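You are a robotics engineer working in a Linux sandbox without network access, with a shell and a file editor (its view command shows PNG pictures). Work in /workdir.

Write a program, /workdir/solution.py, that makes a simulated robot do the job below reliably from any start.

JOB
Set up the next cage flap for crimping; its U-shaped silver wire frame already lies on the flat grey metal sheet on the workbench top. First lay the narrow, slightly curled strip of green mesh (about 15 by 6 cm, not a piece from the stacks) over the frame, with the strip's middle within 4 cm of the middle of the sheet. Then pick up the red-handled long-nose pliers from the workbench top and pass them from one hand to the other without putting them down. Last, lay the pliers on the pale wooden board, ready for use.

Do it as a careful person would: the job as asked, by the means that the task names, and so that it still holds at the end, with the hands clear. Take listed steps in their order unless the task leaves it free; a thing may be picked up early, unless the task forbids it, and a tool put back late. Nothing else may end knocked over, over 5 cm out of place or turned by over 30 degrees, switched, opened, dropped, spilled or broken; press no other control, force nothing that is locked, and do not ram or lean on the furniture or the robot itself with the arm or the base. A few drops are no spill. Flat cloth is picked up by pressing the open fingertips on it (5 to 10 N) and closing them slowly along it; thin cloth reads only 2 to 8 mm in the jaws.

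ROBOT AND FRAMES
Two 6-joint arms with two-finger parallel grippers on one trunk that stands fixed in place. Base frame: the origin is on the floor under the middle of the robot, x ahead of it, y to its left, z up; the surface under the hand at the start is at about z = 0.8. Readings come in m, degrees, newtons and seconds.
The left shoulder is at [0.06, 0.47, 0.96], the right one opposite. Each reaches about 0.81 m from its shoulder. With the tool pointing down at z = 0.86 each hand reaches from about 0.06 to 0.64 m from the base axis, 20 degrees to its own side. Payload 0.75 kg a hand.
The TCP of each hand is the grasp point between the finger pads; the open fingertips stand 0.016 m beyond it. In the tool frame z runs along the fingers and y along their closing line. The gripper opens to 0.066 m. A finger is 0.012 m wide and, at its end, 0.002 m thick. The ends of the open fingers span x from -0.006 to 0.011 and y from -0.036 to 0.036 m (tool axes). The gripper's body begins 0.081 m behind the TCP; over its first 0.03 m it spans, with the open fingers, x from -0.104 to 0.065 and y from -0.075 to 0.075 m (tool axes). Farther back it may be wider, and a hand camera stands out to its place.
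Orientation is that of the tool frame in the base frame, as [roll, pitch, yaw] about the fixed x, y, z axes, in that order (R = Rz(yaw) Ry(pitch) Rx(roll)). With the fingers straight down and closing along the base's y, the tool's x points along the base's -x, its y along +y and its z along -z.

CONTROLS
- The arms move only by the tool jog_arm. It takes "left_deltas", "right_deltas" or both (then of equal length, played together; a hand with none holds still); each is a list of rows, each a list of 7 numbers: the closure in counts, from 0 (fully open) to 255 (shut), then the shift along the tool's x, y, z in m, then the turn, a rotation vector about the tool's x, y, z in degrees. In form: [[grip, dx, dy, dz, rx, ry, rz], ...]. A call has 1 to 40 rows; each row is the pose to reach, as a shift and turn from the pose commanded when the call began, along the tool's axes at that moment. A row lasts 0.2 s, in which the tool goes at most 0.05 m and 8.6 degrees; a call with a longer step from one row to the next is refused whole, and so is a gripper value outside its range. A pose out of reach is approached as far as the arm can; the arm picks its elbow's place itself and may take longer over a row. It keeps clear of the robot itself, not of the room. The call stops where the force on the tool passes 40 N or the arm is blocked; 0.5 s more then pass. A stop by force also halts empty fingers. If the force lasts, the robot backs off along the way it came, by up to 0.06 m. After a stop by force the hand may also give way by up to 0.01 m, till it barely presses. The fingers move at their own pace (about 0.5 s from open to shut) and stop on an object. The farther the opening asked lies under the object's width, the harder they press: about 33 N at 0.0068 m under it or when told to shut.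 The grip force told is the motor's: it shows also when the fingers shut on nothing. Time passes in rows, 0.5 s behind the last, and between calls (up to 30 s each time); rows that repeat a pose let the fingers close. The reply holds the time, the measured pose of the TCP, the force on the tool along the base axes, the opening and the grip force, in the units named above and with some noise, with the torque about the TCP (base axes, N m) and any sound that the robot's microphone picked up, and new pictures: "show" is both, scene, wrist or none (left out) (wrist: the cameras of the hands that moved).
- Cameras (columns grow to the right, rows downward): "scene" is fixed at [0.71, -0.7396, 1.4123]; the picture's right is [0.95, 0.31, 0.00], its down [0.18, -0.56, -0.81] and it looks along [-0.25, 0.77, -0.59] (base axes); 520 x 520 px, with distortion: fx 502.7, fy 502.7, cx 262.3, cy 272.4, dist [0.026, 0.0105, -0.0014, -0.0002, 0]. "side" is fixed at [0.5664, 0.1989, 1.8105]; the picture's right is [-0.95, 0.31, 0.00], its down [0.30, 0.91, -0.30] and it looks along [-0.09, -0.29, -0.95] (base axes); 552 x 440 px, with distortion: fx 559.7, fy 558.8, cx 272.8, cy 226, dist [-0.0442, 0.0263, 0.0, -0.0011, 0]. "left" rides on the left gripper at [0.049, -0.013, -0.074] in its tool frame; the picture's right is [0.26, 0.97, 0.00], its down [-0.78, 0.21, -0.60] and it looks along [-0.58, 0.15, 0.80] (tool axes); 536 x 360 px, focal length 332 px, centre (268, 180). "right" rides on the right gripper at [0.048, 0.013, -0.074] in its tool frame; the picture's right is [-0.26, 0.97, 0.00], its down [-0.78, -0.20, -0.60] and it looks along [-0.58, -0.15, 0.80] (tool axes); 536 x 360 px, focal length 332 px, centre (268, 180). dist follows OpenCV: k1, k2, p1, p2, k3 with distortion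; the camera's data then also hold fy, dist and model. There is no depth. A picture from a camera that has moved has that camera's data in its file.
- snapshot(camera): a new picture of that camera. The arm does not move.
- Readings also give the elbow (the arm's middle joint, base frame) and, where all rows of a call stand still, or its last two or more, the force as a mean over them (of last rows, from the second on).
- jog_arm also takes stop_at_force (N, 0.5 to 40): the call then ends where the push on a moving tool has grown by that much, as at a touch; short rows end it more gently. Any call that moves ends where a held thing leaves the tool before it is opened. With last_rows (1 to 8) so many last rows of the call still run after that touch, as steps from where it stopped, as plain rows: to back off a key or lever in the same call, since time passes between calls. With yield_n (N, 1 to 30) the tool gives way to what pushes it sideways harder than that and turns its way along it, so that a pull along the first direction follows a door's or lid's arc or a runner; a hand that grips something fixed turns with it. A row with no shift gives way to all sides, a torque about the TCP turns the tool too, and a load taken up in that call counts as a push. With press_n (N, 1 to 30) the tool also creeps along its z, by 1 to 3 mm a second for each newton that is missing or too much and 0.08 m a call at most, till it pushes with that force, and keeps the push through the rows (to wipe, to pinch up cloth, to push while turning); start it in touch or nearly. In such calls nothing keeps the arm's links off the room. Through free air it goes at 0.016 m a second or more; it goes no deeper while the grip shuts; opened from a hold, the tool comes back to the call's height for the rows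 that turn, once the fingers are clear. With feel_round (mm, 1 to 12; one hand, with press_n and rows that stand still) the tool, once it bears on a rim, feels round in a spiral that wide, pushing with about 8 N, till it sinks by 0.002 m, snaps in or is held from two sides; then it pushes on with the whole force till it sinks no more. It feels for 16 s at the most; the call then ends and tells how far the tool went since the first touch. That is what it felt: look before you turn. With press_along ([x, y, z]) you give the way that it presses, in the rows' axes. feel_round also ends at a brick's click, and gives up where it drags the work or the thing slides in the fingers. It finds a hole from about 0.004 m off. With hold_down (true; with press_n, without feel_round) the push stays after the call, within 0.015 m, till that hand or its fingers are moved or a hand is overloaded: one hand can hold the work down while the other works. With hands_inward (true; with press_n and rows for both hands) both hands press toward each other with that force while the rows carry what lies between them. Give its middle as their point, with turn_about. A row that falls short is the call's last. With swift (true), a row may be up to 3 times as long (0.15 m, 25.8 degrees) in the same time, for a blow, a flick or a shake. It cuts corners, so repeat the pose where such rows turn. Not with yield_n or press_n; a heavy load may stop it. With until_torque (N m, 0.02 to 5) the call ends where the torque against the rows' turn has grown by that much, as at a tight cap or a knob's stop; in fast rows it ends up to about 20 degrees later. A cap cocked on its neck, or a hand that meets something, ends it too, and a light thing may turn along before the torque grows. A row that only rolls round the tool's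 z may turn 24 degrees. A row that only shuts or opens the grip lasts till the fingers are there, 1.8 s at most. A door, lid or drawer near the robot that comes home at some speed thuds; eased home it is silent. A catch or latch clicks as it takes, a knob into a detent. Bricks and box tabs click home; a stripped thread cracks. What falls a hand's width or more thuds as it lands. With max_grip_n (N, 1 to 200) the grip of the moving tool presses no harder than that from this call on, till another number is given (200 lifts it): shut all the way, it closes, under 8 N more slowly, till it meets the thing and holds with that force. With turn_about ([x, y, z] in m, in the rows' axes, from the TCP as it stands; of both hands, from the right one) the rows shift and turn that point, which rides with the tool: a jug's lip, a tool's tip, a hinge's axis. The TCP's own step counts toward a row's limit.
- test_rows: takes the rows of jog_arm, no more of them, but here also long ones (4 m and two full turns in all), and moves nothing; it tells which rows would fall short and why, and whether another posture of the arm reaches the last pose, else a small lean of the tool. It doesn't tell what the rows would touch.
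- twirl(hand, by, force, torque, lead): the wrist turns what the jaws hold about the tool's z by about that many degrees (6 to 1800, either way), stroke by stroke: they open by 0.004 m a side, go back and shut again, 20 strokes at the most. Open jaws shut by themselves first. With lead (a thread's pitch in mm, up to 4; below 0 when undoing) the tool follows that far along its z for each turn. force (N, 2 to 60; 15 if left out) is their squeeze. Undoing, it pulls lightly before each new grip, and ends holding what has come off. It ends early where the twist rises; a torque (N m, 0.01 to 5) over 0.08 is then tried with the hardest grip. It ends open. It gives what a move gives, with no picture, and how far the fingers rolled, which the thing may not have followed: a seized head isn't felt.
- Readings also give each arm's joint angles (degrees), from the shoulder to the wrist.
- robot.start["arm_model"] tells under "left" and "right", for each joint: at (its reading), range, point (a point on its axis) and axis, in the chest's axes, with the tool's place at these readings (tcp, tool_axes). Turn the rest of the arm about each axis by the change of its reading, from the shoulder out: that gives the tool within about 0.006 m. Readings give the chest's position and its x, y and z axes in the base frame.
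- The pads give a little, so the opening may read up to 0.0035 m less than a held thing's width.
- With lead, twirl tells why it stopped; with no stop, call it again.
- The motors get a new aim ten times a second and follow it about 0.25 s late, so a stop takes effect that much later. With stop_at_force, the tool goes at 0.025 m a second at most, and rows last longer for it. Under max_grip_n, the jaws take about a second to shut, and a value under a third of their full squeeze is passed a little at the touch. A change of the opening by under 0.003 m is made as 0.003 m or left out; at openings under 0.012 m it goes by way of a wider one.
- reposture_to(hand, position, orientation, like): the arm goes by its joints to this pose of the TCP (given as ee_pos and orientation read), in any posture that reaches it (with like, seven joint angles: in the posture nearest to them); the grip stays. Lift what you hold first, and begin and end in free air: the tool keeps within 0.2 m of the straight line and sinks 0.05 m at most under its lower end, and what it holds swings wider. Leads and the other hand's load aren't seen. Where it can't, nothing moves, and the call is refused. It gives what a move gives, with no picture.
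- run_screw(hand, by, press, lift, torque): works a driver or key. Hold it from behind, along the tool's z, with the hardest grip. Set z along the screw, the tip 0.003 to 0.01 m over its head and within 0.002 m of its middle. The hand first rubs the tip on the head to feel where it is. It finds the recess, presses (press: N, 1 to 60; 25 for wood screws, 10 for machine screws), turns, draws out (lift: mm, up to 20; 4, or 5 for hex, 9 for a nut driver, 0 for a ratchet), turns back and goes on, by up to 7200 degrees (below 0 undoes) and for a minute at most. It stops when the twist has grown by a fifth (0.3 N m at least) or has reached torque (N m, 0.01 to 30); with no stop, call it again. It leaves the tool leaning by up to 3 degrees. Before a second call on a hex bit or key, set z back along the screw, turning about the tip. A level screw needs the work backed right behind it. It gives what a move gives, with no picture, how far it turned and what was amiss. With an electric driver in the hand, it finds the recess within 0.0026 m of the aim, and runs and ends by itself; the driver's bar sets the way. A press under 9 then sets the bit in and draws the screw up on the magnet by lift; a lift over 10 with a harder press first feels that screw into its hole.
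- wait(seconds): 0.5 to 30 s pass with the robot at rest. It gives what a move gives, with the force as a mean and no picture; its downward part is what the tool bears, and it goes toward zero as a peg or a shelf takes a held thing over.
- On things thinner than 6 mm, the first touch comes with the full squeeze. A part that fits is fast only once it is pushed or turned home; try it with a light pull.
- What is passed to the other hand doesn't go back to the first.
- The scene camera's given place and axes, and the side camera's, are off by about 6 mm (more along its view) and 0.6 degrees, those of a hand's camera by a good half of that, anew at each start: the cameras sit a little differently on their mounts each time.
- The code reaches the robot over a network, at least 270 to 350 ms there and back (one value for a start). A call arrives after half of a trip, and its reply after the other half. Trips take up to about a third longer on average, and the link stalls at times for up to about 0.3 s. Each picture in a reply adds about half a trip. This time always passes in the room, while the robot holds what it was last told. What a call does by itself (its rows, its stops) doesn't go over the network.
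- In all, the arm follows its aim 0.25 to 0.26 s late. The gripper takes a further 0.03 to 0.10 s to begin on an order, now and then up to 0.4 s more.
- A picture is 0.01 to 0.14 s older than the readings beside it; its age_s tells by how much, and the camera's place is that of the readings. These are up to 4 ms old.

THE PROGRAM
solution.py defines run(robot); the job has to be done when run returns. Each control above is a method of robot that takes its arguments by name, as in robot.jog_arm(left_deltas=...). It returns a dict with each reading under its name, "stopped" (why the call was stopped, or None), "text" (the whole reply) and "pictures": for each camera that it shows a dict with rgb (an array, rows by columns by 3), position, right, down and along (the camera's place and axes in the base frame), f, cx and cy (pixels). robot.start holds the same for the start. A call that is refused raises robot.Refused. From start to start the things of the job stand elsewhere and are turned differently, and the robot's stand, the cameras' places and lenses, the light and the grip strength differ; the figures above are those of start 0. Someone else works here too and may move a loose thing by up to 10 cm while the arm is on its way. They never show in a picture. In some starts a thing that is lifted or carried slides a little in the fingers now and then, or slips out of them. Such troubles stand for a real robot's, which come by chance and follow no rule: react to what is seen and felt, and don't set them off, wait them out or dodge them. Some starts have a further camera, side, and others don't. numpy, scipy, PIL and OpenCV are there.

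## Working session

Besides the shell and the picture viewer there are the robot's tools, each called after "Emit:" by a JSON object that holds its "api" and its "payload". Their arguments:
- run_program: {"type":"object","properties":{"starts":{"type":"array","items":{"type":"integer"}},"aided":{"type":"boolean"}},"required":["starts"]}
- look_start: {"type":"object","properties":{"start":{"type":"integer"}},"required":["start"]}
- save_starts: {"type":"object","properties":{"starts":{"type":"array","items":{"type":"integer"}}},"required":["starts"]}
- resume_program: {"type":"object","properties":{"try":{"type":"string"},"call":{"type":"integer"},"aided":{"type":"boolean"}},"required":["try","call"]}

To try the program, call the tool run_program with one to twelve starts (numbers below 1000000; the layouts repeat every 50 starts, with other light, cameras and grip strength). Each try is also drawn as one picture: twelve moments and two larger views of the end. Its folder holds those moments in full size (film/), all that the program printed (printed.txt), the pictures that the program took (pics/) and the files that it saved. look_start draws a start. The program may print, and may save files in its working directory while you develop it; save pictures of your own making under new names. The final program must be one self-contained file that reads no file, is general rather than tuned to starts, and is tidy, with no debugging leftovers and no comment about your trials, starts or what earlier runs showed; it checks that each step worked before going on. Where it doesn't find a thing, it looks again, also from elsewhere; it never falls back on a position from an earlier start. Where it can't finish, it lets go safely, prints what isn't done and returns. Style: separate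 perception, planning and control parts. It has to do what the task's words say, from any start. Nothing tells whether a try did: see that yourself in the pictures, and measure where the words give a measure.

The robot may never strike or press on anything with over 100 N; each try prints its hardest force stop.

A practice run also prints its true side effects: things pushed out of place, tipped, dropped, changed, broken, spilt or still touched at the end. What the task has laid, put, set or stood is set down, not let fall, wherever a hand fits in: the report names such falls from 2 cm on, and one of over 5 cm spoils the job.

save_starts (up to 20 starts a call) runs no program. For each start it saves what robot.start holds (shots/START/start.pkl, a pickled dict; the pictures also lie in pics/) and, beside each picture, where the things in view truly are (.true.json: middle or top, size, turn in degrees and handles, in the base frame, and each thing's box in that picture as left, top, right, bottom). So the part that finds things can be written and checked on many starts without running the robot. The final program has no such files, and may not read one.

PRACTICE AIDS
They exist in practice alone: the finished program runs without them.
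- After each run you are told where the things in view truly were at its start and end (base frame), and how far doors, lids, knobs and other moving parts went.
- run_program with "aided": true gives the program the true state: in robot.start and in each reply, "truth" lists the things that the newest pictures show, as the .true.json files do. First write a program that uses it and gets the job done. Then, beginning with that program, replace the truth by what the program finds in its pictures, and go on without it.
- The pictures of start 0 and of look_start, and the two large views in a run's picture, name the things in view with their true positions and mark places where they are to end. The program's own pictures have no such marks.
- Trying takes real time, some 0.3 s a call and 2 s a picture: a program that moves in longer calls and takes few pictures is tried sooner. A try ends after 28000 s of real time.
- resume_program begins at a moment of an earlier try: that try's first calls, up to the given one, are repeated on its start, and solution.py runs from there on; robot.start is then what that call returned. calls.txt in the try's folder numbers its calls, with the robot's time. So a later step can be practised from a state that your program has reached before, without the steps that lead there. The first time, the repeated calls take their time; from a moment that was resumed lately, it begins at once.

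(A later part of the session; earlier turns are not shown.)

View /workdir/m1.png

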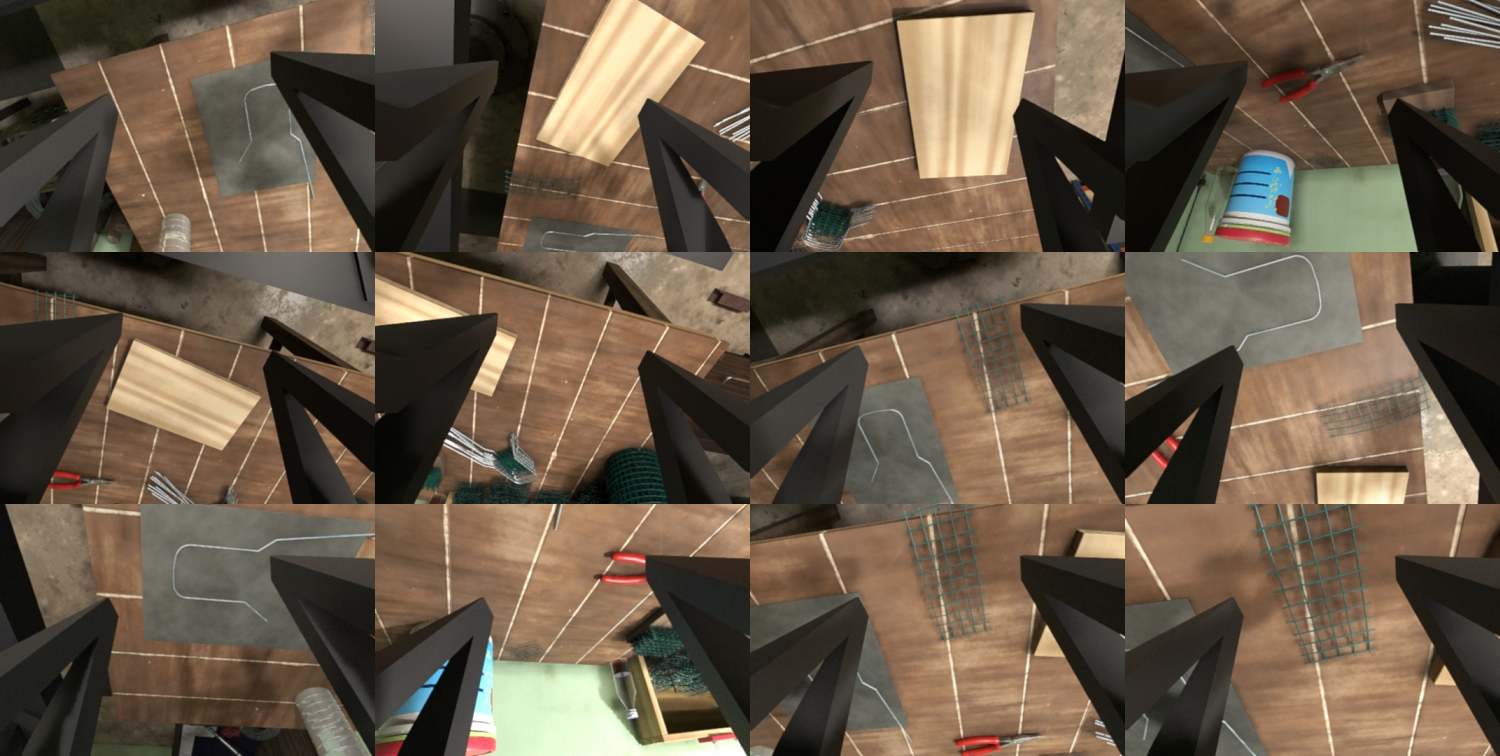

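View /workdir/m2.png

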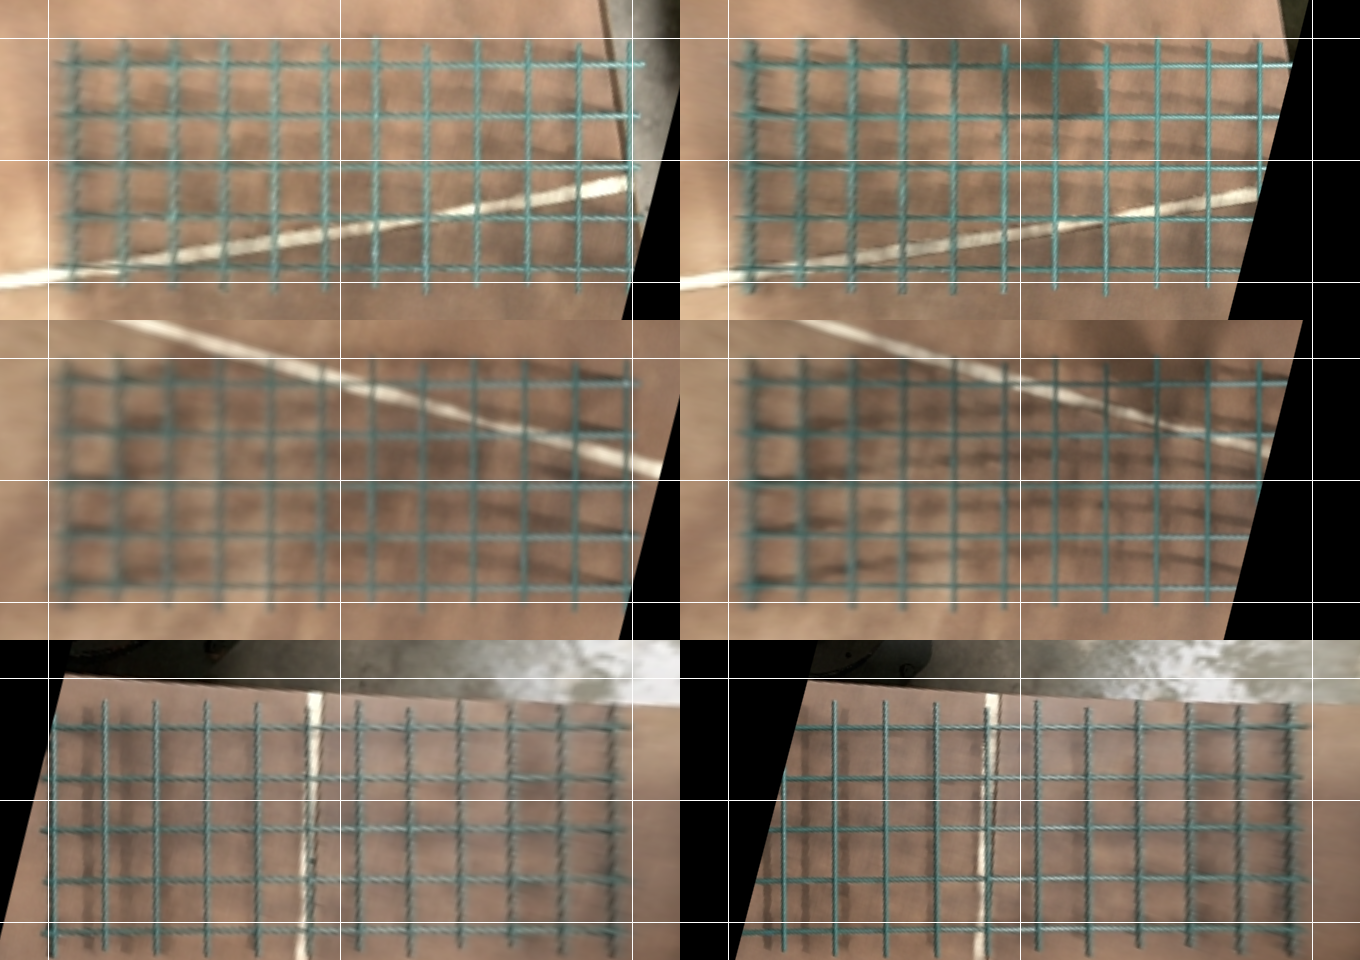

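```bash
cd /workdir; ls; ls src dev runs; cat src/a_head.py src/b_geom.py
```

```text
__pycache__
dev
dump.py
m1.png
m2.png
pics
runs
shots
solution.py
src
start0
dev:
an3.py
an4.py
an5.py
an6.py
an7.py
an8.py
base.py
e1.py
e2.py
e3.py
e4.py
lib.py
log.py
mk.sh
off.py
reach.py
seam.py
seams.py

runs:
003_start1
004_start0
005_start3
006_start2
007_start0
007_start13
007_start23
007_start35
007_start7
007_start8

src:
a_head.py
b_geom.py
c_calib.py
d_see.py
f_rig.py
"""Set up the next cage flap: mesh strip onto the wire frame, pliers hand to hand and onto the board.

The file has four parts: geometry (arm and camera models), perception, planning and control.
Lengths are in metres and angles in degrees, all in the robot's base frame.
"""
import itertools
from dataclasses import dataclass

import cv2
import numpy as np
from scipy.optimize import least_squares, minimize
from scipy.spatial.transform import Rotation

BENCH_Z = 0.80
UP = np.array([0.0, 0.0, 1.0])
HANDS = ("left", "right")


# ======================================================================================
# Geometry
# ======================================================================================

def rot(vector):
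    """Rotation matrix of a rotation vector given in degrees."""
    return cv2.Rodrigues(np.radians(np.asarray(vector, float)))[0]


def rotvec(matrix):
    return Rotation.from_matrix(matrix).as_rotvec(degrees=True)


def wrap(angle, period=360.0):
    return (angle + period / 2) % period - period / 2


def heading(angle):
    """Level unit vector at this angle from the base's x."""
    return np.array([np.cos(np.radians(angle)), np.sin(np.radians(angle)), 0.0])


def bearing(vector):
    return float(np.degrees(np.arctan2(vector[1], vector[0])))


@dataclass(frozen=True)
class Pose:
    p: np.ndarray
    R: np.ndarray

    def __matmul__(self, other):
        return Pose(self.p + self.R @ other.p, self.R @ other.R)

    def inverse(self):
        return Pose(-self.R.T @ self.p, self.R.T)

    def apply(self, points):
        return np.asarray(points, float) @ self.R.T + self.p

    def shifted(self, offset):
        return Pose(self.p + offset, self.R)

    def at_height(self, z):
        return Pose(np.array([self.p[0], self.p[1], z]), self.R)

    def toward(self, other, share):
        turn = rot(share * rotvec(other.R @ self.R.T))
        return Pose(self.p + share * (other.p - self.p), turn @ self.R)

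    @property
    def yaw(self):
        return bearing(self.R[:, 0])


def flat_pose(x, y, z, yaw):
    """Pose of a thing that lies level, its long axis at this yaw."""
    return Pose(np.array([x, y, z], float), rot([0, 0, yaw]))


def tool_axes(yaw, tilt=0.0, roll=0.0):
    """Fingers down, then leaning by tilt toward the heading yaw; the camera is on the rear side."""
    return rot([0, 0, yaw]) @ rot([0, -tilt, 0]) @ rot([roll, 0, 0]) @ np.diag([-1.0, 1.0, -1.0])


class ArmModel:
    """Kinematics of one arm in the angles (heading, shoulder, elbow, roll, pitch, spin)."""

    JOINTS = [0, 1, 3, 4, 5, 6]
    AXES = np.eye(3)[[2, 1, 1, 0, 1, 0]]
    FLANGE = np.array([[0.0, 0.0, 1.0], [0.0, 1.0, 0.0], [-1.0, 0.0, 0.0]])

    def __init__(self, start, hand):
        model = start["arm_model"][hand]
        chest = Pose(np.array(start["chest position"]), np.array(start["chest axes"]).T)
        shoulder, elbow, wrist = chest.apply(np.array(model["point"])[[1, 3, 5]])
        tool = chest @ Pose(np.array(model["tcp"]), np.array(model["tool_axes"]).T)
        self.shoulder = shoulder
        self.upper = np.linalg.norm(elbow - shoulder)
        self.fore = np.linalg.norm(wrist - elbow)
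        self.hand = np.linalg.norm(tool.p - wrist)
        angles = self.solve(tool)
        given_axes = np.array(model["axis"])[self.JOINTS] @ chest.R.T
        self.signs = np.sign(np.sum(self.chain(angles)[1] * given_axes, axis=1))
        self.zero = angles - self.signs * np.array(model["at"])[self.JOINTS]
        ends = self.signs[:, None] * np.array(model["range"])[self.JOINTS] + self.zero[:, None]
        self.low, self.high = ends.min(axis=1), ends.max(axis=1)

    def from_readings(self, readings):
        return self.signs * np.array(readings)[self.JOINTS] + self.zero

    def to_readings(self, angles):
        readings = np.zeros(7)
        readings[self.JOINTS] = (angles - self.zero) * self.signs
        return readings

    def chain(self, angles):
        """The tool's pose, and the direction of and a point on each joint's axis."""
        links = (0.0, self.upper, self.fore, 0.0, 0.0, self.hand)
        R, p, axes, points = np.eye(3), self.shoulder, [], []
        for axis, angle, link in zip(self.AXES, angles, links):
            axes.append(R @ axis)
            points.append(p)
            R = R @ rot(axis * angle)
            p = p + link * R[:, 0]
        return Pose(p, R @ self.FLANGE), np.array(axes), np.array(points)

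    def pose(self, angles):
        return self.chain(angles)[0]

    def slack(self, pose):
        """How much farther the wrist could go from the shoulder than this pose asks."""
        wrist = pose.p - self.hand * pose.R[:, 2]
        return self.upper + self.fore - np.linalg.norm(wrist - self.shoulder)

    def solve(self, pose):
        """Elbow-up angles of a pose; of one out of reach, those of the arm stretched toward it."""
        w = pose.p - self.hand * pose.R[:, 2] - self.shoulder
        cosine = (w @ w - self.upper ** 2 - self.fore ** 2) / (2 * self.upper * self.fore)
        elbow = np.arccos(np.clip(cosine, -1, 1))
        shoulder = -np.arctan2(w[2], np.hypot(w[0], w[1])) - np.arctan2(
            self.fore * np.sin(elbow), self.upper + self.fore * np.cos(elbow))
        arm = np.array([bearing(w), np.degrees(shoulder), np.degrees(elbow)])
        m = (rot([0, 0, arm[0]]) @ rot([0, arm[1] + arm[2], 0])).T @ pose.R @ self.FLANGE.T
        wrist = [np.arctan2(m[1, 0], -m[2, 0]), np.arccos(np.clip(m[0, 0], -1, 1)),
                 np.arctan2(m[0, 1], m[0, 2])]
        return np.r_[arm, np.degrees(wrist)]

    def in_range(self, angles, margin):
        return bool(np.all(angles > self.low + margin) and np.all(angles < self.high - margin))


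class View:
    """A picture together with the pose of the camera that took it."""

    def __init__(self, picture, pose=None):
        self.picture = picture
        self.rgb = np.ascontiguousarray(picture["rgb"])
        self.focal = np.array([picture["f"], picture.get("fy", picture["f"])])
        self.centre = np.array([picture["cx"], picture["cy"]])
        self.dist = np.array(picture.get("dist", np.zeros(5)), float)
        if pose is None:
            u, _, vt = np.linalg.svd(np.array([picture[k] for k in ("right", "down", "along")]).T)
            pose = Pose(np.array(picture["position"], float), u @ vt)
        self.pose = pose

    def project(self, points):
        """Pixels of points; those behind the camera or far to its side get pixels off the picture."""
        c = (np.asarray(points, float) - self.pose.p) @ self.pose.R
        depth = np.maximum(c[..., 2], 1e-4)
        x, y = np.clip(c[..., 0] / depth, -2, 2), np.clip(c[..., 1] / depth, -2, 2)
        k1, k2, p1, p2, k3 = self.dist
        r2 = np.minimum(x * x + y * y, 1.0)
        radial = 1 + r2 * (k1 + r2 * (k2 + r2 * k3))
        u = x * radial + 2 * p1 * x * y + p2 * (r2 + 2 * x * x)
        v = y * radial + p1 * (r2 + 2 * y * y) + 2 * p2 * x * y
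        return np.stack([u, v], axis=-1) * self.focal + self.centre

    def sample(self, image, points):
        """The image's values where a 2-D array of points appears; zero off the picture."""
        pixels = self.project(points).astype(np.float32)
        return cv2.remap(image, pixels[..., 0], pixels[..., 1], cv2.INTER_LINEAR)
```

```bash
cd /workdir; cat src/c_calib.py src/d_see.py src/f_rig.py
```

```text
# ======================================================================================
# Perception: where the hands and cameras truly are, from the seams between the planks
# ======================================================================================

PLANK_WIDTH = 0.10


def bench_grid(x_range, y_range, step, z=BENCH_Z):
    """Points of a level grid: rows run along x, columns along y."""
    step_x, step_y = np.broadcast_to(step, 2)
    x, y = np.meshgrid(np.arange(*x_range, step_x), np.arange(*y_range, step_y), indexing="ij")
    return np.stack([x, y, np.full_like(x, z)], axis=-1)


def seam_points(view):
    """Bench points that lie on a thin pale line with wood on both sides."""
    x, y, z = view.pose.p
    if z - BENCH_Z > 0.45:
        grid = bench_grid((0.2, 0.9), (-0.5, 0.5), (0.002, 0.001))
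    else:
        span = np.clip(3.5 * (z - BENCH_Z), 0.3, 0.6)
        grid = bench_grid((x - span, x + span), (y - span, y + span), (0.002, 0.001))
    side = 6
    seen = view.sample(np.ones(view.rgb.shape[:2], np.float32), grid) > 0.99
    seen = cv2.erode(seen.astype(np.uint8), np.ones((3, 2 * side + 5), np.uint8)) > 0
    top = cv2.GaussianBlur(view.sample(view.rgb, grid).astype(np.float32), (0, 0), 1.0)
    log = np.log(top + 8)
    green, warmth = log[..., 1], log[..., 0] - log[..., 2]
    ridge = green - np.maximum(np.roll(green, side, 1), np.roll(green, -side, 1))
    wooden = np.minimum(np.roll(warmth, side, 1), np.roll(warmth, -side, 1)) > 0.12
    crest = (green >= np.roll(green, 1, 1)) & (green > np.roll(green, -1, 1))
    i, j = np.nonzero(seen & wooden & crest & (ridge > 0.15) & (warmth > 0.03))
    offsets = np.arange(-side, side + 1)
    profile = top[i[:, None], np.clip(j[:, None] + offsets, 0, top.shape[1] - 1), 1]
    base = np.maximum(profile[:, :1], profile[:, -1:])
    weight = np.clip(profile - 0.7 * base - 0.3 * profile[:, side:side + 1], 0, None)
    return grid[i, j, :2] + np.outer(0.001 * (weight @ offsets) / (weight.sum(1) + 1e-9), [0, 1])


def find_seams(view):
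    """Each seam in the picture, best first, as the camera's rays to two points of it."""
    points, seams = seam_points(view), []
    while len(points) >= 20 and len(seams) < 10:
        x, y = points[:, 0] - view.pose.p[0], points[:, 1] - view.pose.p[1]
        votes, line = 0, None
        for slope in np.arange(-0.3, 0.3, 0.005):
            counts = np.bincount(np.round((y - slope * x + 3.0) / 0.001).astype(int))
            counts = np.convolve(counts, np.ones(3), "same")
            if counts.max() > votes:
                votes, line = counts.max(), (slope, counts.argmax() * 0.001 - 3.0)
        if votes < 20:
            break
        for width in (0.002, 0.0015):
            miss = np.abs(y - np.polyval(line, x))
            line = np.polyfit(x[miss < width], y[miss < width], 1)
        ends = np.percentile(x[miss < width], [10, 90])
        rays = np.c_[ends, np.polyval(line, ends), [BENCH_Z - view.pose.p[2]] * 2] @ view.pose.R
        seams.append(rays / np.linalg.norm(rays, axis=1, keepdims=True))
        points = points[miss > 0.008]
    return seams


class Calibration:
    """Estimates each arm's joint offsets, sag and camera seat from all the seams seen so far.

    The seams run along x, one plank apart. The state holds where one of them lies and, for each
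    hand, six joint offsets, six sag factors, and a turn and a shift of the camera in the tool frame.
    """

    HAND_SPREAD = np.r_[1.2, 1.2, 1.2, 3.0, 3.0, 3.0, 0.0, 0.7, 1.5, 1.5, 1.5, 0.0,
                        [0.4] * 3, [0.0035] * 3] + 1e-6
    HAND_JITTER = np.r_[[0.15] * 3, [0.0006] * 3]
    FIXED_JITTER = np.r_[[0.7] * 3, [0.008] * 3]
    RAY_NOISE = 0.002

    def __init__(self, start, models):
        self.models = models
        self.mounts = {}
        for hand in HANDS:
            read = Pose(np.array(start[f"{hand}_ee_pos"]), Rotation.from_euler(
                "xyz", start[f"{hand}_orientation"], degrees=True).as_matrix())
            self.mounts[hand] = read.inverse() @ View(start["pictures"][hand]).pose
        self.slots = {"left": slice(1, 19), "right": slice(19, 37)}
        self.spread = np.r_[1.0, self.HAND_SPREAD, self.HAND_SPREAD]
        self.state = np.zeros(37)
        self.covariance = np.diag(self.spread ** 2)
        self.shots = []

    def offsets(self, hand, angles):
        """True minus read joint angles, and each joint's lever for the hand's weight."""
        tool, axes, points = self.models[hand].chain(angles)
        levers = np.sum(np.cross(tool.p - points, -UP) * axes, axis=1)
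        own = self.state[self.slots[hand]]
        return own[:6] + own[6:12] * levers, levers

    def tool(self, hand, angles):
        return self.models[hand].pose(angles + self.offsets(hand, angles)[0])

    def mount(self, hand):
        own, given = self.state[self.slots[hand]], self.mounts[hand]
        return Pose(given.p + own[15:18], rot(own[12:15]) @ given.R)

    def camera(self, hand, angles):
        """The camera's pose, and how its turn and its shift from the seams depend on the state."""
        offsets, levers = self.offsets(hand, angles)
        tool, axes, points = self.models[hand].chain(angles + offsets)
        pose = tool @ self.mount(hand)
        joints = np.vstack([axes.T, np.radians(np.cross(axes, pose.p - points)).T])
        jacobian = np.zeros((6, len(self.state)))
        jacobian[4, 0] = -1.0
        jacobian[:, self.slots[hand]] = np.hstack([joints, joints * levers, np.kron(np.eye(2), tool.R)])
        return pose, jacobian

    def misses(self, pose, seams):
        """Angles (rad) by which rays miss their seams, and their slopes in the camera's turn and shift."""
        values, slopes = [], []
        for rays, index in seams:
            to_seam = np.array([0.0, self.state[0] + index * PLANK_WIDTH - pose.p[1], BENCH_Z - pose.p[2]])
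            normal = np.cross([1.0, 0.0, 0.0], to_seam) / np.linalg.norm(to_seam)
            for ray in rays @ pose.R.T:
                values.append(normal @ ray)
                slopes.append(np.r_[np.radians(np.cross(ray, normal)),
                                    normal * (to_seam @ ray) / (to_seam @ to_seam)])
        return np.array(values), np.array(slopes)

    def adjust(self, pose, doubt, seams):
        """The likeliest camera pose for these numbered seams, and its chi-square."""
        change, moved, cost = np.zeros(6), pose, 0.0
        for _ in range(3 if seams else 0):
            values, slopes = self.misses(moved, seams)
            surprise = slopes @ change - values
            noise = slopes @ doubt @ slopes.T + self.RAY_NOISE ** 2 * np.eye(len(values))
            weighted = np.linalg.solve(noise, surprise)
            change, cost = doubt @ slopes.T @ weighted, surprise @ weighted
            moved = Pose(pose.p + change[3:], rot(change[:3]) @ pose.R)
        return moved, cost

    @staticmethod
    def seam_y(pose, rays):
        directions = rays @ pose.R.T
        return np.mean(pose.p[1] + directions[:, 1] * (BENCH_Z - pose.p[2]) / directions[:, 2])

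    def number(self, pose, doubt, found):
        """Give the found lines their seam numbers and drop those that are no seams."""
        best_score, best = 0.0, []
        for skip, slip in itertools.product((0, 1), (0, -1, 1)):
            taken, moved, cost = [], pose, 0.0
            for rays in found[skip:]:
                index = round((self.seam_y(moved, rays) - self.state[0]) / PLANK_WIDTH)
                trial = taken + [(rays, index + (0 if taken else slip))]
                trial_pose, trial_cost = self.adjust(pose, doubt, trial)
                if trial_cost < cost + 14:
                    taken, moved, cost = trial, trial_pose, trial_cost
            if 15 * len(taken) - cost > best_score:
                best_score, best = 15 * len(taken) - cost, taken
        return best

    def refit(self):
        for _ in range(2):
            normal = np.diag(self.spread ** -2.0)
            pull = -normal @ self.state
            for hand, angles, seams in self.shots:
                pose, jacobian = self.camera(hand, angles)
                values, slopes = self.misses(pose, seams)
                noise = (slopes * self.HAND_JITTER ** 2) @ slopes.T + self.RAY_NOISE ** 2 * np.eye(len(values))
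                design = slopes @ jacobian
                normal += design.T @ np.linalg.solve(noise, design)
                pull -= design.T @ np.linalg.solve(noise, values)
            self.covariance = np.linalg.inv(normal)
            self.state += self.covariance @ pull

    def learn(self, hand, angles, picture):
        """Take in a hand camera's picture, made with the hand free in the air."""
        pose, jacobian = self.camera(hand, angles)
        found = find_seams(View(picture, pose))
        if found and not self.shots:
            self.state[0] = self.seam_y(pose, found[0])
        doubt = jacobian @ self.covariance @ jacobian.T + np.diag(self.HAND_JITTER ** 2)
        seams = self.number(pose, doubt, found)
        if seams:
            self.shots.append((hand, angles, seams))
            self.refit()

    def fixed_view(self, picture):
        """A fixed camera's view, its pose set right by the seams."""
        view, doubt = View(picture), np.diag(self.FIXED_JITTER ** 2)
        if not self.shots:
            return view
        seams = self.number(view.pose, doubt, find_seams(view))
        return View(picture, self.adjust(view.pose, doubt, seams)[0])


FULL_OPENING = 0.066
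FINGER = np.array([[x, y, 0.017] for x in (-0.004, 0.010) for y in (0.0, 0.004)]
                  + [[x, y, -0.05] for x in (-0.018, 0.027) for y in (0.0, 0.035)])


class HandView(View):
    """A hand camera's view, placed by the calibration as it stands."""

    def __init__(self, picture, calibration, hand, angles, opening):
        super().__init__(picture, calibration.camera(hand, angles)[0])
        self.tool, self.opening = calibration.tool(hand, angles), opening


# ======================================================================================
# Control: moving the arms and using the cameras
# ======================================================================================

class Trouble(Exception):
    """A step did not work out; the message tells what was seen or felt."""


class Arm:
    """Moves one hand to true poses, making up for its joint offsets and its friction.

    A joint trails its aim by a lag that depends on the way it last turned. The lags start from
    typical values and are measured anew whenever the hand settles in free air.
    """

    TYPICAL_LAG = np.array([[0.13, 0.0, 0.3, 0.3, 0.0, 0.2], [-0.13, -2.0, -0.4, -0.3, -0.5, -0.2]])
    LAG_GAP = np.array([[0.2, 1.5, 0.4, 0.3, 0.3, 0.3], [0.35, 2.6, 1.0, 1.1, 0.65, 0.55]])
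    DEAD_BAND = np.array([0.06, 0.08, 0.12, 0.25, 0.2, 0.3])

    def __init__(self, rig, hand):
        self.rig, self.hand = rig, hand
        self.model = rig.calibration.models[hand]
        self.closure = 0
        self.lose_track()

    @property
    def angles(self):
        return self.model.from_readings(self.rig.reply[f"{self.hand}_joint angles"])

    @property
    def pose(self):
        return self.rig.calibration.tool(self.hand, self.angles)

    @property
    def width(self):
        return self.rig.reply[f"{self.hand}_width"]

    def angles_for(self, pose):
        true = self.model.solve(pose)
        return true - self.rig.calibration.offsets(self.hand, true)[0]

    def lose_track(self):
        """After a stop the robot's commanded pose is not known; take it to be where the arm is."""
        self.aim, self.rising = self.angles, np.ones(6, bool)
        self.lag, self.in_step = self.TYPICAL_LAG.copy(), False

    def get_in_step(self):
        """Give the robot an absolute pose, so that its commanded pose is known again."""
        aim = self.angles
        pose = self.model.pose(aim)
        try:
            self.rig.call("reposture_to", hand=self.hand, position=pose.p.tolist(),
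                          orientation=Rotation.from_matrix(pose.R).as_euler("xyz", degrees=True).tolist(),
                          like=self.model.to_readings(aim).tolist())
            self.aim = aim
        except self.rig.robot.Refused:
            pass
        self.in_step = True

    def send(self, aims, **options):
        """Command these joint aims, as rows of tool poses."""
        poses, last = [], self.aim
        for aim in aims:
            before, after = self.model.pose(last), self.model.pose(aim)
            parts = int(max(np.linalg.norm(after.p - before.p) / 0.04,
                            np.linalg.norm(rotvec(after.R @ before.R.T)) / 7.0)) + 1
            poses += [last + (aim - last) * k / parts for k in range(1, parts + 1)]
            last = aim
        for first in range(0, len(poses), 40):
            origin = self.model.pose(self.aim).inverse()
            steps = [origin @ self.model.pose(aim) for aim in poses[first:first + 40]]
            rows = [[self.closure, *step.p.tolist(), *rotvec(step.R).tolist()] for step in steps]
            reply = self.rig.call("jog_arm", **{f"{self.hand}_deltas": rows}, **options)
            self.aim = poses[first:first + 40][-1]
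            if reply["stopped"]:
                self.lose_track()
                raise Trouble(f"the {self.hand} hand was stopped: {reply['stopped']}")

    def follow(self, path):
        """Take the joints through these read angles."""
        at, aim, aims = self.angles, self.aim, []
        for angles in path:
            moves = np.abs(angles - at) > self.DEAD_BAND
            self.rising = np.where(moves, angles > at, self.rising)
            at = np.where(moves, angles, at)
            aim = np.where(moves, angles + np.where(self.rising, *self.lag), aim)
            aim[2] = max(aim[2], 3.0)
            aims.append(aim)
        self.send(aims)

    def swing(self, pose, pace=1.0):
        """Go to a pose through free air, all joints turning evenly."""
        if not self.in_step:
            self.get_in_step()
        start, goal = self.angles, self.angles_for(pose)
        steps = int(max(np.linalg.norm(pose.p - self.pose.p) / 0.03, np.abs(goal - start).max() / 6.0) / pace) + 2
        shares = np.linspace(0, 1, steps + 1)[1:]
        self.follow([start + (goal - start) * (share + share ** 2 * (3 - 2 * share)) / 2 for share in shares])
        self.note_lag()

    def line(self, pose, step=0.015):
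        """Go to a pose in a straight line, by this much a row."""
        start = self.pose
        steps = int(max(np.linalg.norm(pose.p - start.p) / step,
                        np.linalg.norm(rotvec(pose.R @ start.R.T)) / (300 * step))) + 1
        self.follow([self.angles_for(start.toward(pose, k / steps)) for k in range(1, steps + 1)])

    def note_lag(self):
        typical = np.where(self.rising, *self.TYPICAL_LAG)
        lag = np.clip(self.aim - self.angles, typical - 2.5, typical + 2.5)
        gap = np.clip(np.where(self.rising, lag - self.lag[1], self.lag[0] - lag), *self.LAG_GAP)
        self.lag = np.where(self.rising, [lag, lag - gap], [lag + gap, lag])

    def settle(self, pose, tolerance=0.0015, tries=4):
        """Correct the hand, which is near this pose and free in the air, until it is there."""
        for _ in range(tries):
            self.note_lag()
            here = self.pose
            if np.linalg.norm(here.p - pose.p) < tolerance and np.linalg.norm(rotvec(here.R @ pose.R.T)) < 1.2:
                return
            self.follow([self.angles_for(pose)])

    def open_to(self, width, rows=1):
        self.closure = int(round(255 * (1 - np.clip(width / FULL_OPENING, 0, 1))))
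        self.send([self.aim] * rows)

    def squeeze(self, force):
        """Shut the fingers with this force; tells how wide the thing between them is."""
        self.closure = 255
        self.send([self.aim] * 4, max_grip_n=force)
        return self.width

    def look(self, free=True):
        """The hand camera's view; with the hand free in the air it also improves the calibration."""
        picture = self.rig.robot.snapshot(camera=self.hand)["pictures"][self.hand]
        return self.view_of(picture, free)

    def view_of(self, picture, free=True):
        if free:
            self.rig.calibration.learn(self.hand, self.angles, picture)
        return HandView(picture, self.rig.calibration, self.hand, self.angles, self.width)


class Rig:
    """The robot with its newest readings, its calibration and its two arms."""

    def __init__(self, robot):
        self.robot, self.reply = robot, robot.start
        self.calibration = Calibration(robot.start, {hand: ArmModel(robot.start, hand) for hand in HANDS})
        self.arms = {hand: Arm(self, hand) for hand in HANDS}
        self.fixed_poses = {}

    def call(self, control, **arguments):
        self.reply = getattr(self.robot, control)(**arguments)
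        return self.reply

    def fixed_views(self):
        """New views from the cameras that stand in the room."""
        views = []
        for name in self.robot.start["pictures"]:
            if name not in HANDS:
                picture = self.robot.snapshot(camera=name)["pictures"][name]
                if name not in self.fixed_poses:
                    self.fixed_poses[name] = self.calibration.fixed_view(picture).pose
                views.append(View(picture, self.fixed_poses[name]))
        return views
```

```bash
cd /workdir; cat dev/mk.sh dev/log.py dev/e4.py dev/off.py dev/lib.py; nproc; free -g
```

```text
#!/bin/bash
# usage: mk.sh experiment.py  (parts a..f + log + experiment)
cd /workdir; cat src/[a-f]_*.py dev/log.py $1 > solution.py; python3 -m py_compile solution.py


# ---- development logging ----
import pickle
np.set_printoptions(suppress=True,linewidth=200,precision=1)
class Logged:
    def __init__(s,robot):
        s._r=robot; s.start=robot.start; s.Refused=robot.Refused; s.log=[('start',{},robot.start)]
    def __getattr__(s,name):
        def f(**kw):
            r=getattr(s._r,name)(**kw); s.log.append((name,kw,r))
            odd=[l for l in r['text'].split('\n') if l!='taken' and not l.startswith(('left_','right_','time_s','chest','left joints allow','right joints allow'))]
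            if odd: print('   !',len(s.log)-1,name,odd)
            return r
        return f
    def save(s): pickle.dump(s.log,open('log.pkl','wb'))
def err(arm,pose,tag=''):
    h=arm.pose; print(f'{tag:10s}',arm.hand[0],'err',(h.p-pose.p)*1e3,rotvec(h.R@pose.R.T),'F',arm.rig.reply[arm.hand+'_ft_force'],'w',arm.width)
def truth(r,name): return [t for t in r['truth'] if t['name']==name][0]
STRIP_NAME='curled fifteen by six centimetre mesh panel'
def true_pliers(r):
    t=truth(r,'long-nose pliers'); P=flat_pose(*t['centre'],t['yaw']); return flat_pose(*P.apply([0.024,0.0097,0]),t['yaw'])
def run(robot):
    robot=Logged(robot); rig=Rig(robot)
    try:
        L,R=rig.arms['left'],rig.arms['right']
        for a in(L,R): a.view_of(robot.start['pictures'][a.hand])
        def go(a,x,y,z,yaw,tilt=0):
            P=Pose(np.array([x,y,z]),tool_axes(yaw,tilt)); a.swing(P); 
            return a.look()
        go(R,0.27,-0.25,1.08,0,-10)
        go(L,0.30,0.30,1.05,-90,-5); go(L,0.40,0.10,1.0,60); go(L,0.52,0.15,0.98,-40,25); go(L,0.22,0.18,1.08,0,-10);go(L,0.22,0.40,1.08,0,0)
        rig.fixed_views()
        go(R,0.24,-0.03,1.0,0,-10); go(R,0.37,-0.15,1.0,90,-10); go(R,0.38,-0.1,1.0,-70); go(R,0.54,-0.14,0.98,35,25)
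        t=truth(robot.start,STRIP_NAME); yaw=45+wrap(t['yaw']-45,180);c=np.array(t['centre'])
        for z,back in((0.95,0.06),(0.88,0.03),(0.85,0)):
            tilt=0
            while R.model.slack(Pose(np.r_[c[:2],0.86],tool_axes(yaw,tilt)))<0.02: tilt+=5
            P=Pose(np.r_[c[:2],z]-back*heading(yaw),tool_axes(yaw,tilt))
            R.swing(P); R.settle(P); err(R,P,'settled'); R.look()
        print(R.lag)
    finally:
        robot.save()
import pickle,sys,time,glob,json
sys.path.insert(0,'/workdir/dev'); import lib
exec(''.join(open(f).read() for f in sorted(glob.glob('/workdir/src/[a-e]_*.py'))))
np.set_printoptions(suppress=True,linewidth=200,precision=1)
def replay(run,upto=None):
    log=pickle.load(open(f'/workdir/runs/{run}/log.pkl','rb'));st=log[0][2]
    M={h:ArmModel(st,h) for h in HANDS};C=Calibration(st,M);last=st;sh=[]
    for i,(n,kw,r) in enumerate(log):
        if 'left_ee_pos' in r: last=r
        for c,p in r['pictures'].items():
            if c in HANDS:
                q=M[c].from_readings(last[c+'_joint angles'])
                if upto is None or i<=upto: C.learn(c,q,p)
                sh.append((i,c,p,q,last[c+'_width']))
            else: sh.append((i,c,p,None,None))
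    fx={}
    V=[]
    for i,c,p,q,w in sh:
        if c in HANDS: v=HandView(p,C,c,q,w)
        else:
            if c not in fx: fx[c]=C.fixed_view(p).pose
            v=View(p,fx[c])
        v.i,v.cam=i,c;V.append(v)
    s=int(run.split('start')[1])%50
    th=lib.load(s)[1] if s<40 else {}
    return log,C,V,th
STRIP_NAME='curled fifteen by six centimetre mesh panel'
def true_pliers(th):
    t=th['long-nose pliers']; P=flat_pose(*t['centre'],t['yaw']); return flat_pose(*P.apply([0.024,0.0097,0]),t['yaw'])
import json,glob,pickle,numpy as np,cv2
def load(s):
    d=pickle.load(open(f'/workdir/shots/{s}/start.pkl','rb'))
    th={}
    for f in glob.glob(f'/workdir/shots/{s}/pics/*.true.json'):
        for t in json.load(open(f))['things']: th[t['name']]=t
    return d,th
def K(p): return np.array([[p['f'],0,p['cx']],[0,p.get('fy',p['f']),p['cy']],[0,0,1.]])
def Rc(p):
    M=np.array([p['right'],p['down'],p['along']],float).T
    u,_,v=np.linalg.svd(M); return u@v
def proj(p,X):
    X=np.asarray(X,float).reshape(-1,3)
    c=(X-np.array(p['position']))@Rc(p)
    return cv2.projectPoints(c,np.zeros(3),np.zeros(3),K(p),np.array(p.get('dist',np.zeros(5)),float))[0].reshape(-1,2)
def rect(t,z=None,n=1):
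    a=np.radians(t['yaw']);u=np.array([np.cos(a),np.sin(a),0]);v=np.array([-np.sin(a),np.cos(a),0])
    c=np.array(t['centre'],float); c[2]=t['foot_top_z'][1] if z is None else z
    P=[c+u*i*t['size'][0]/2+v*j*t['size'][1]/2 for i,j in((1,1),(1,-1),(-1,-1),(-1,1))]
    return np.array([P[i]+(P[(i+1)%4]-P[i])*k/n for i in range(4) for k in range(n)])
def ortho(p,x0,x1,y0,y1,res,z=0.8):
    xs=np.arange(x1,x0,-res);ys=np.arange(y1,y0,-res)
    X,Y=np.meshgrid(xs,ys,indexing='ij')
    uv=proj(p,np.stack([X,Y,np.full_like(X,z)],-1)).reshape(X.shape+(2,)).astype(np.float32)
    return cv2.remap(p['rgb'],uv[...,0],uv[...,1],cv2.INTER_CUBIC)
def save(n,im): cv2.imwrite(n,np.ascontiguousarray(im[...,::-1]) if im.ndim==3 else im)
def grid(ims,w):
    h=max(i.shape[0] for i in ims);W=max(i.shape[1] for i in ims)
    o=[]
    for i in ims:
        if i.ndim==2: i=np.dstack([i]*3)
        c=np.zeros((h,W,3),np.uint8);c[:i.shape[0],:i.shape[1]]=i;o.append(c)
    while len(o)%w: o.append(np.zeros_like(o[0]))
    return np.vstack([np.hstack(o[i:i+w]) for i in range(0,len(o),w)])
2
               total        used        free      shared  buff/cache   available
Mem:               3           0           3           0           0           3
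Swap:              0           0           0
```

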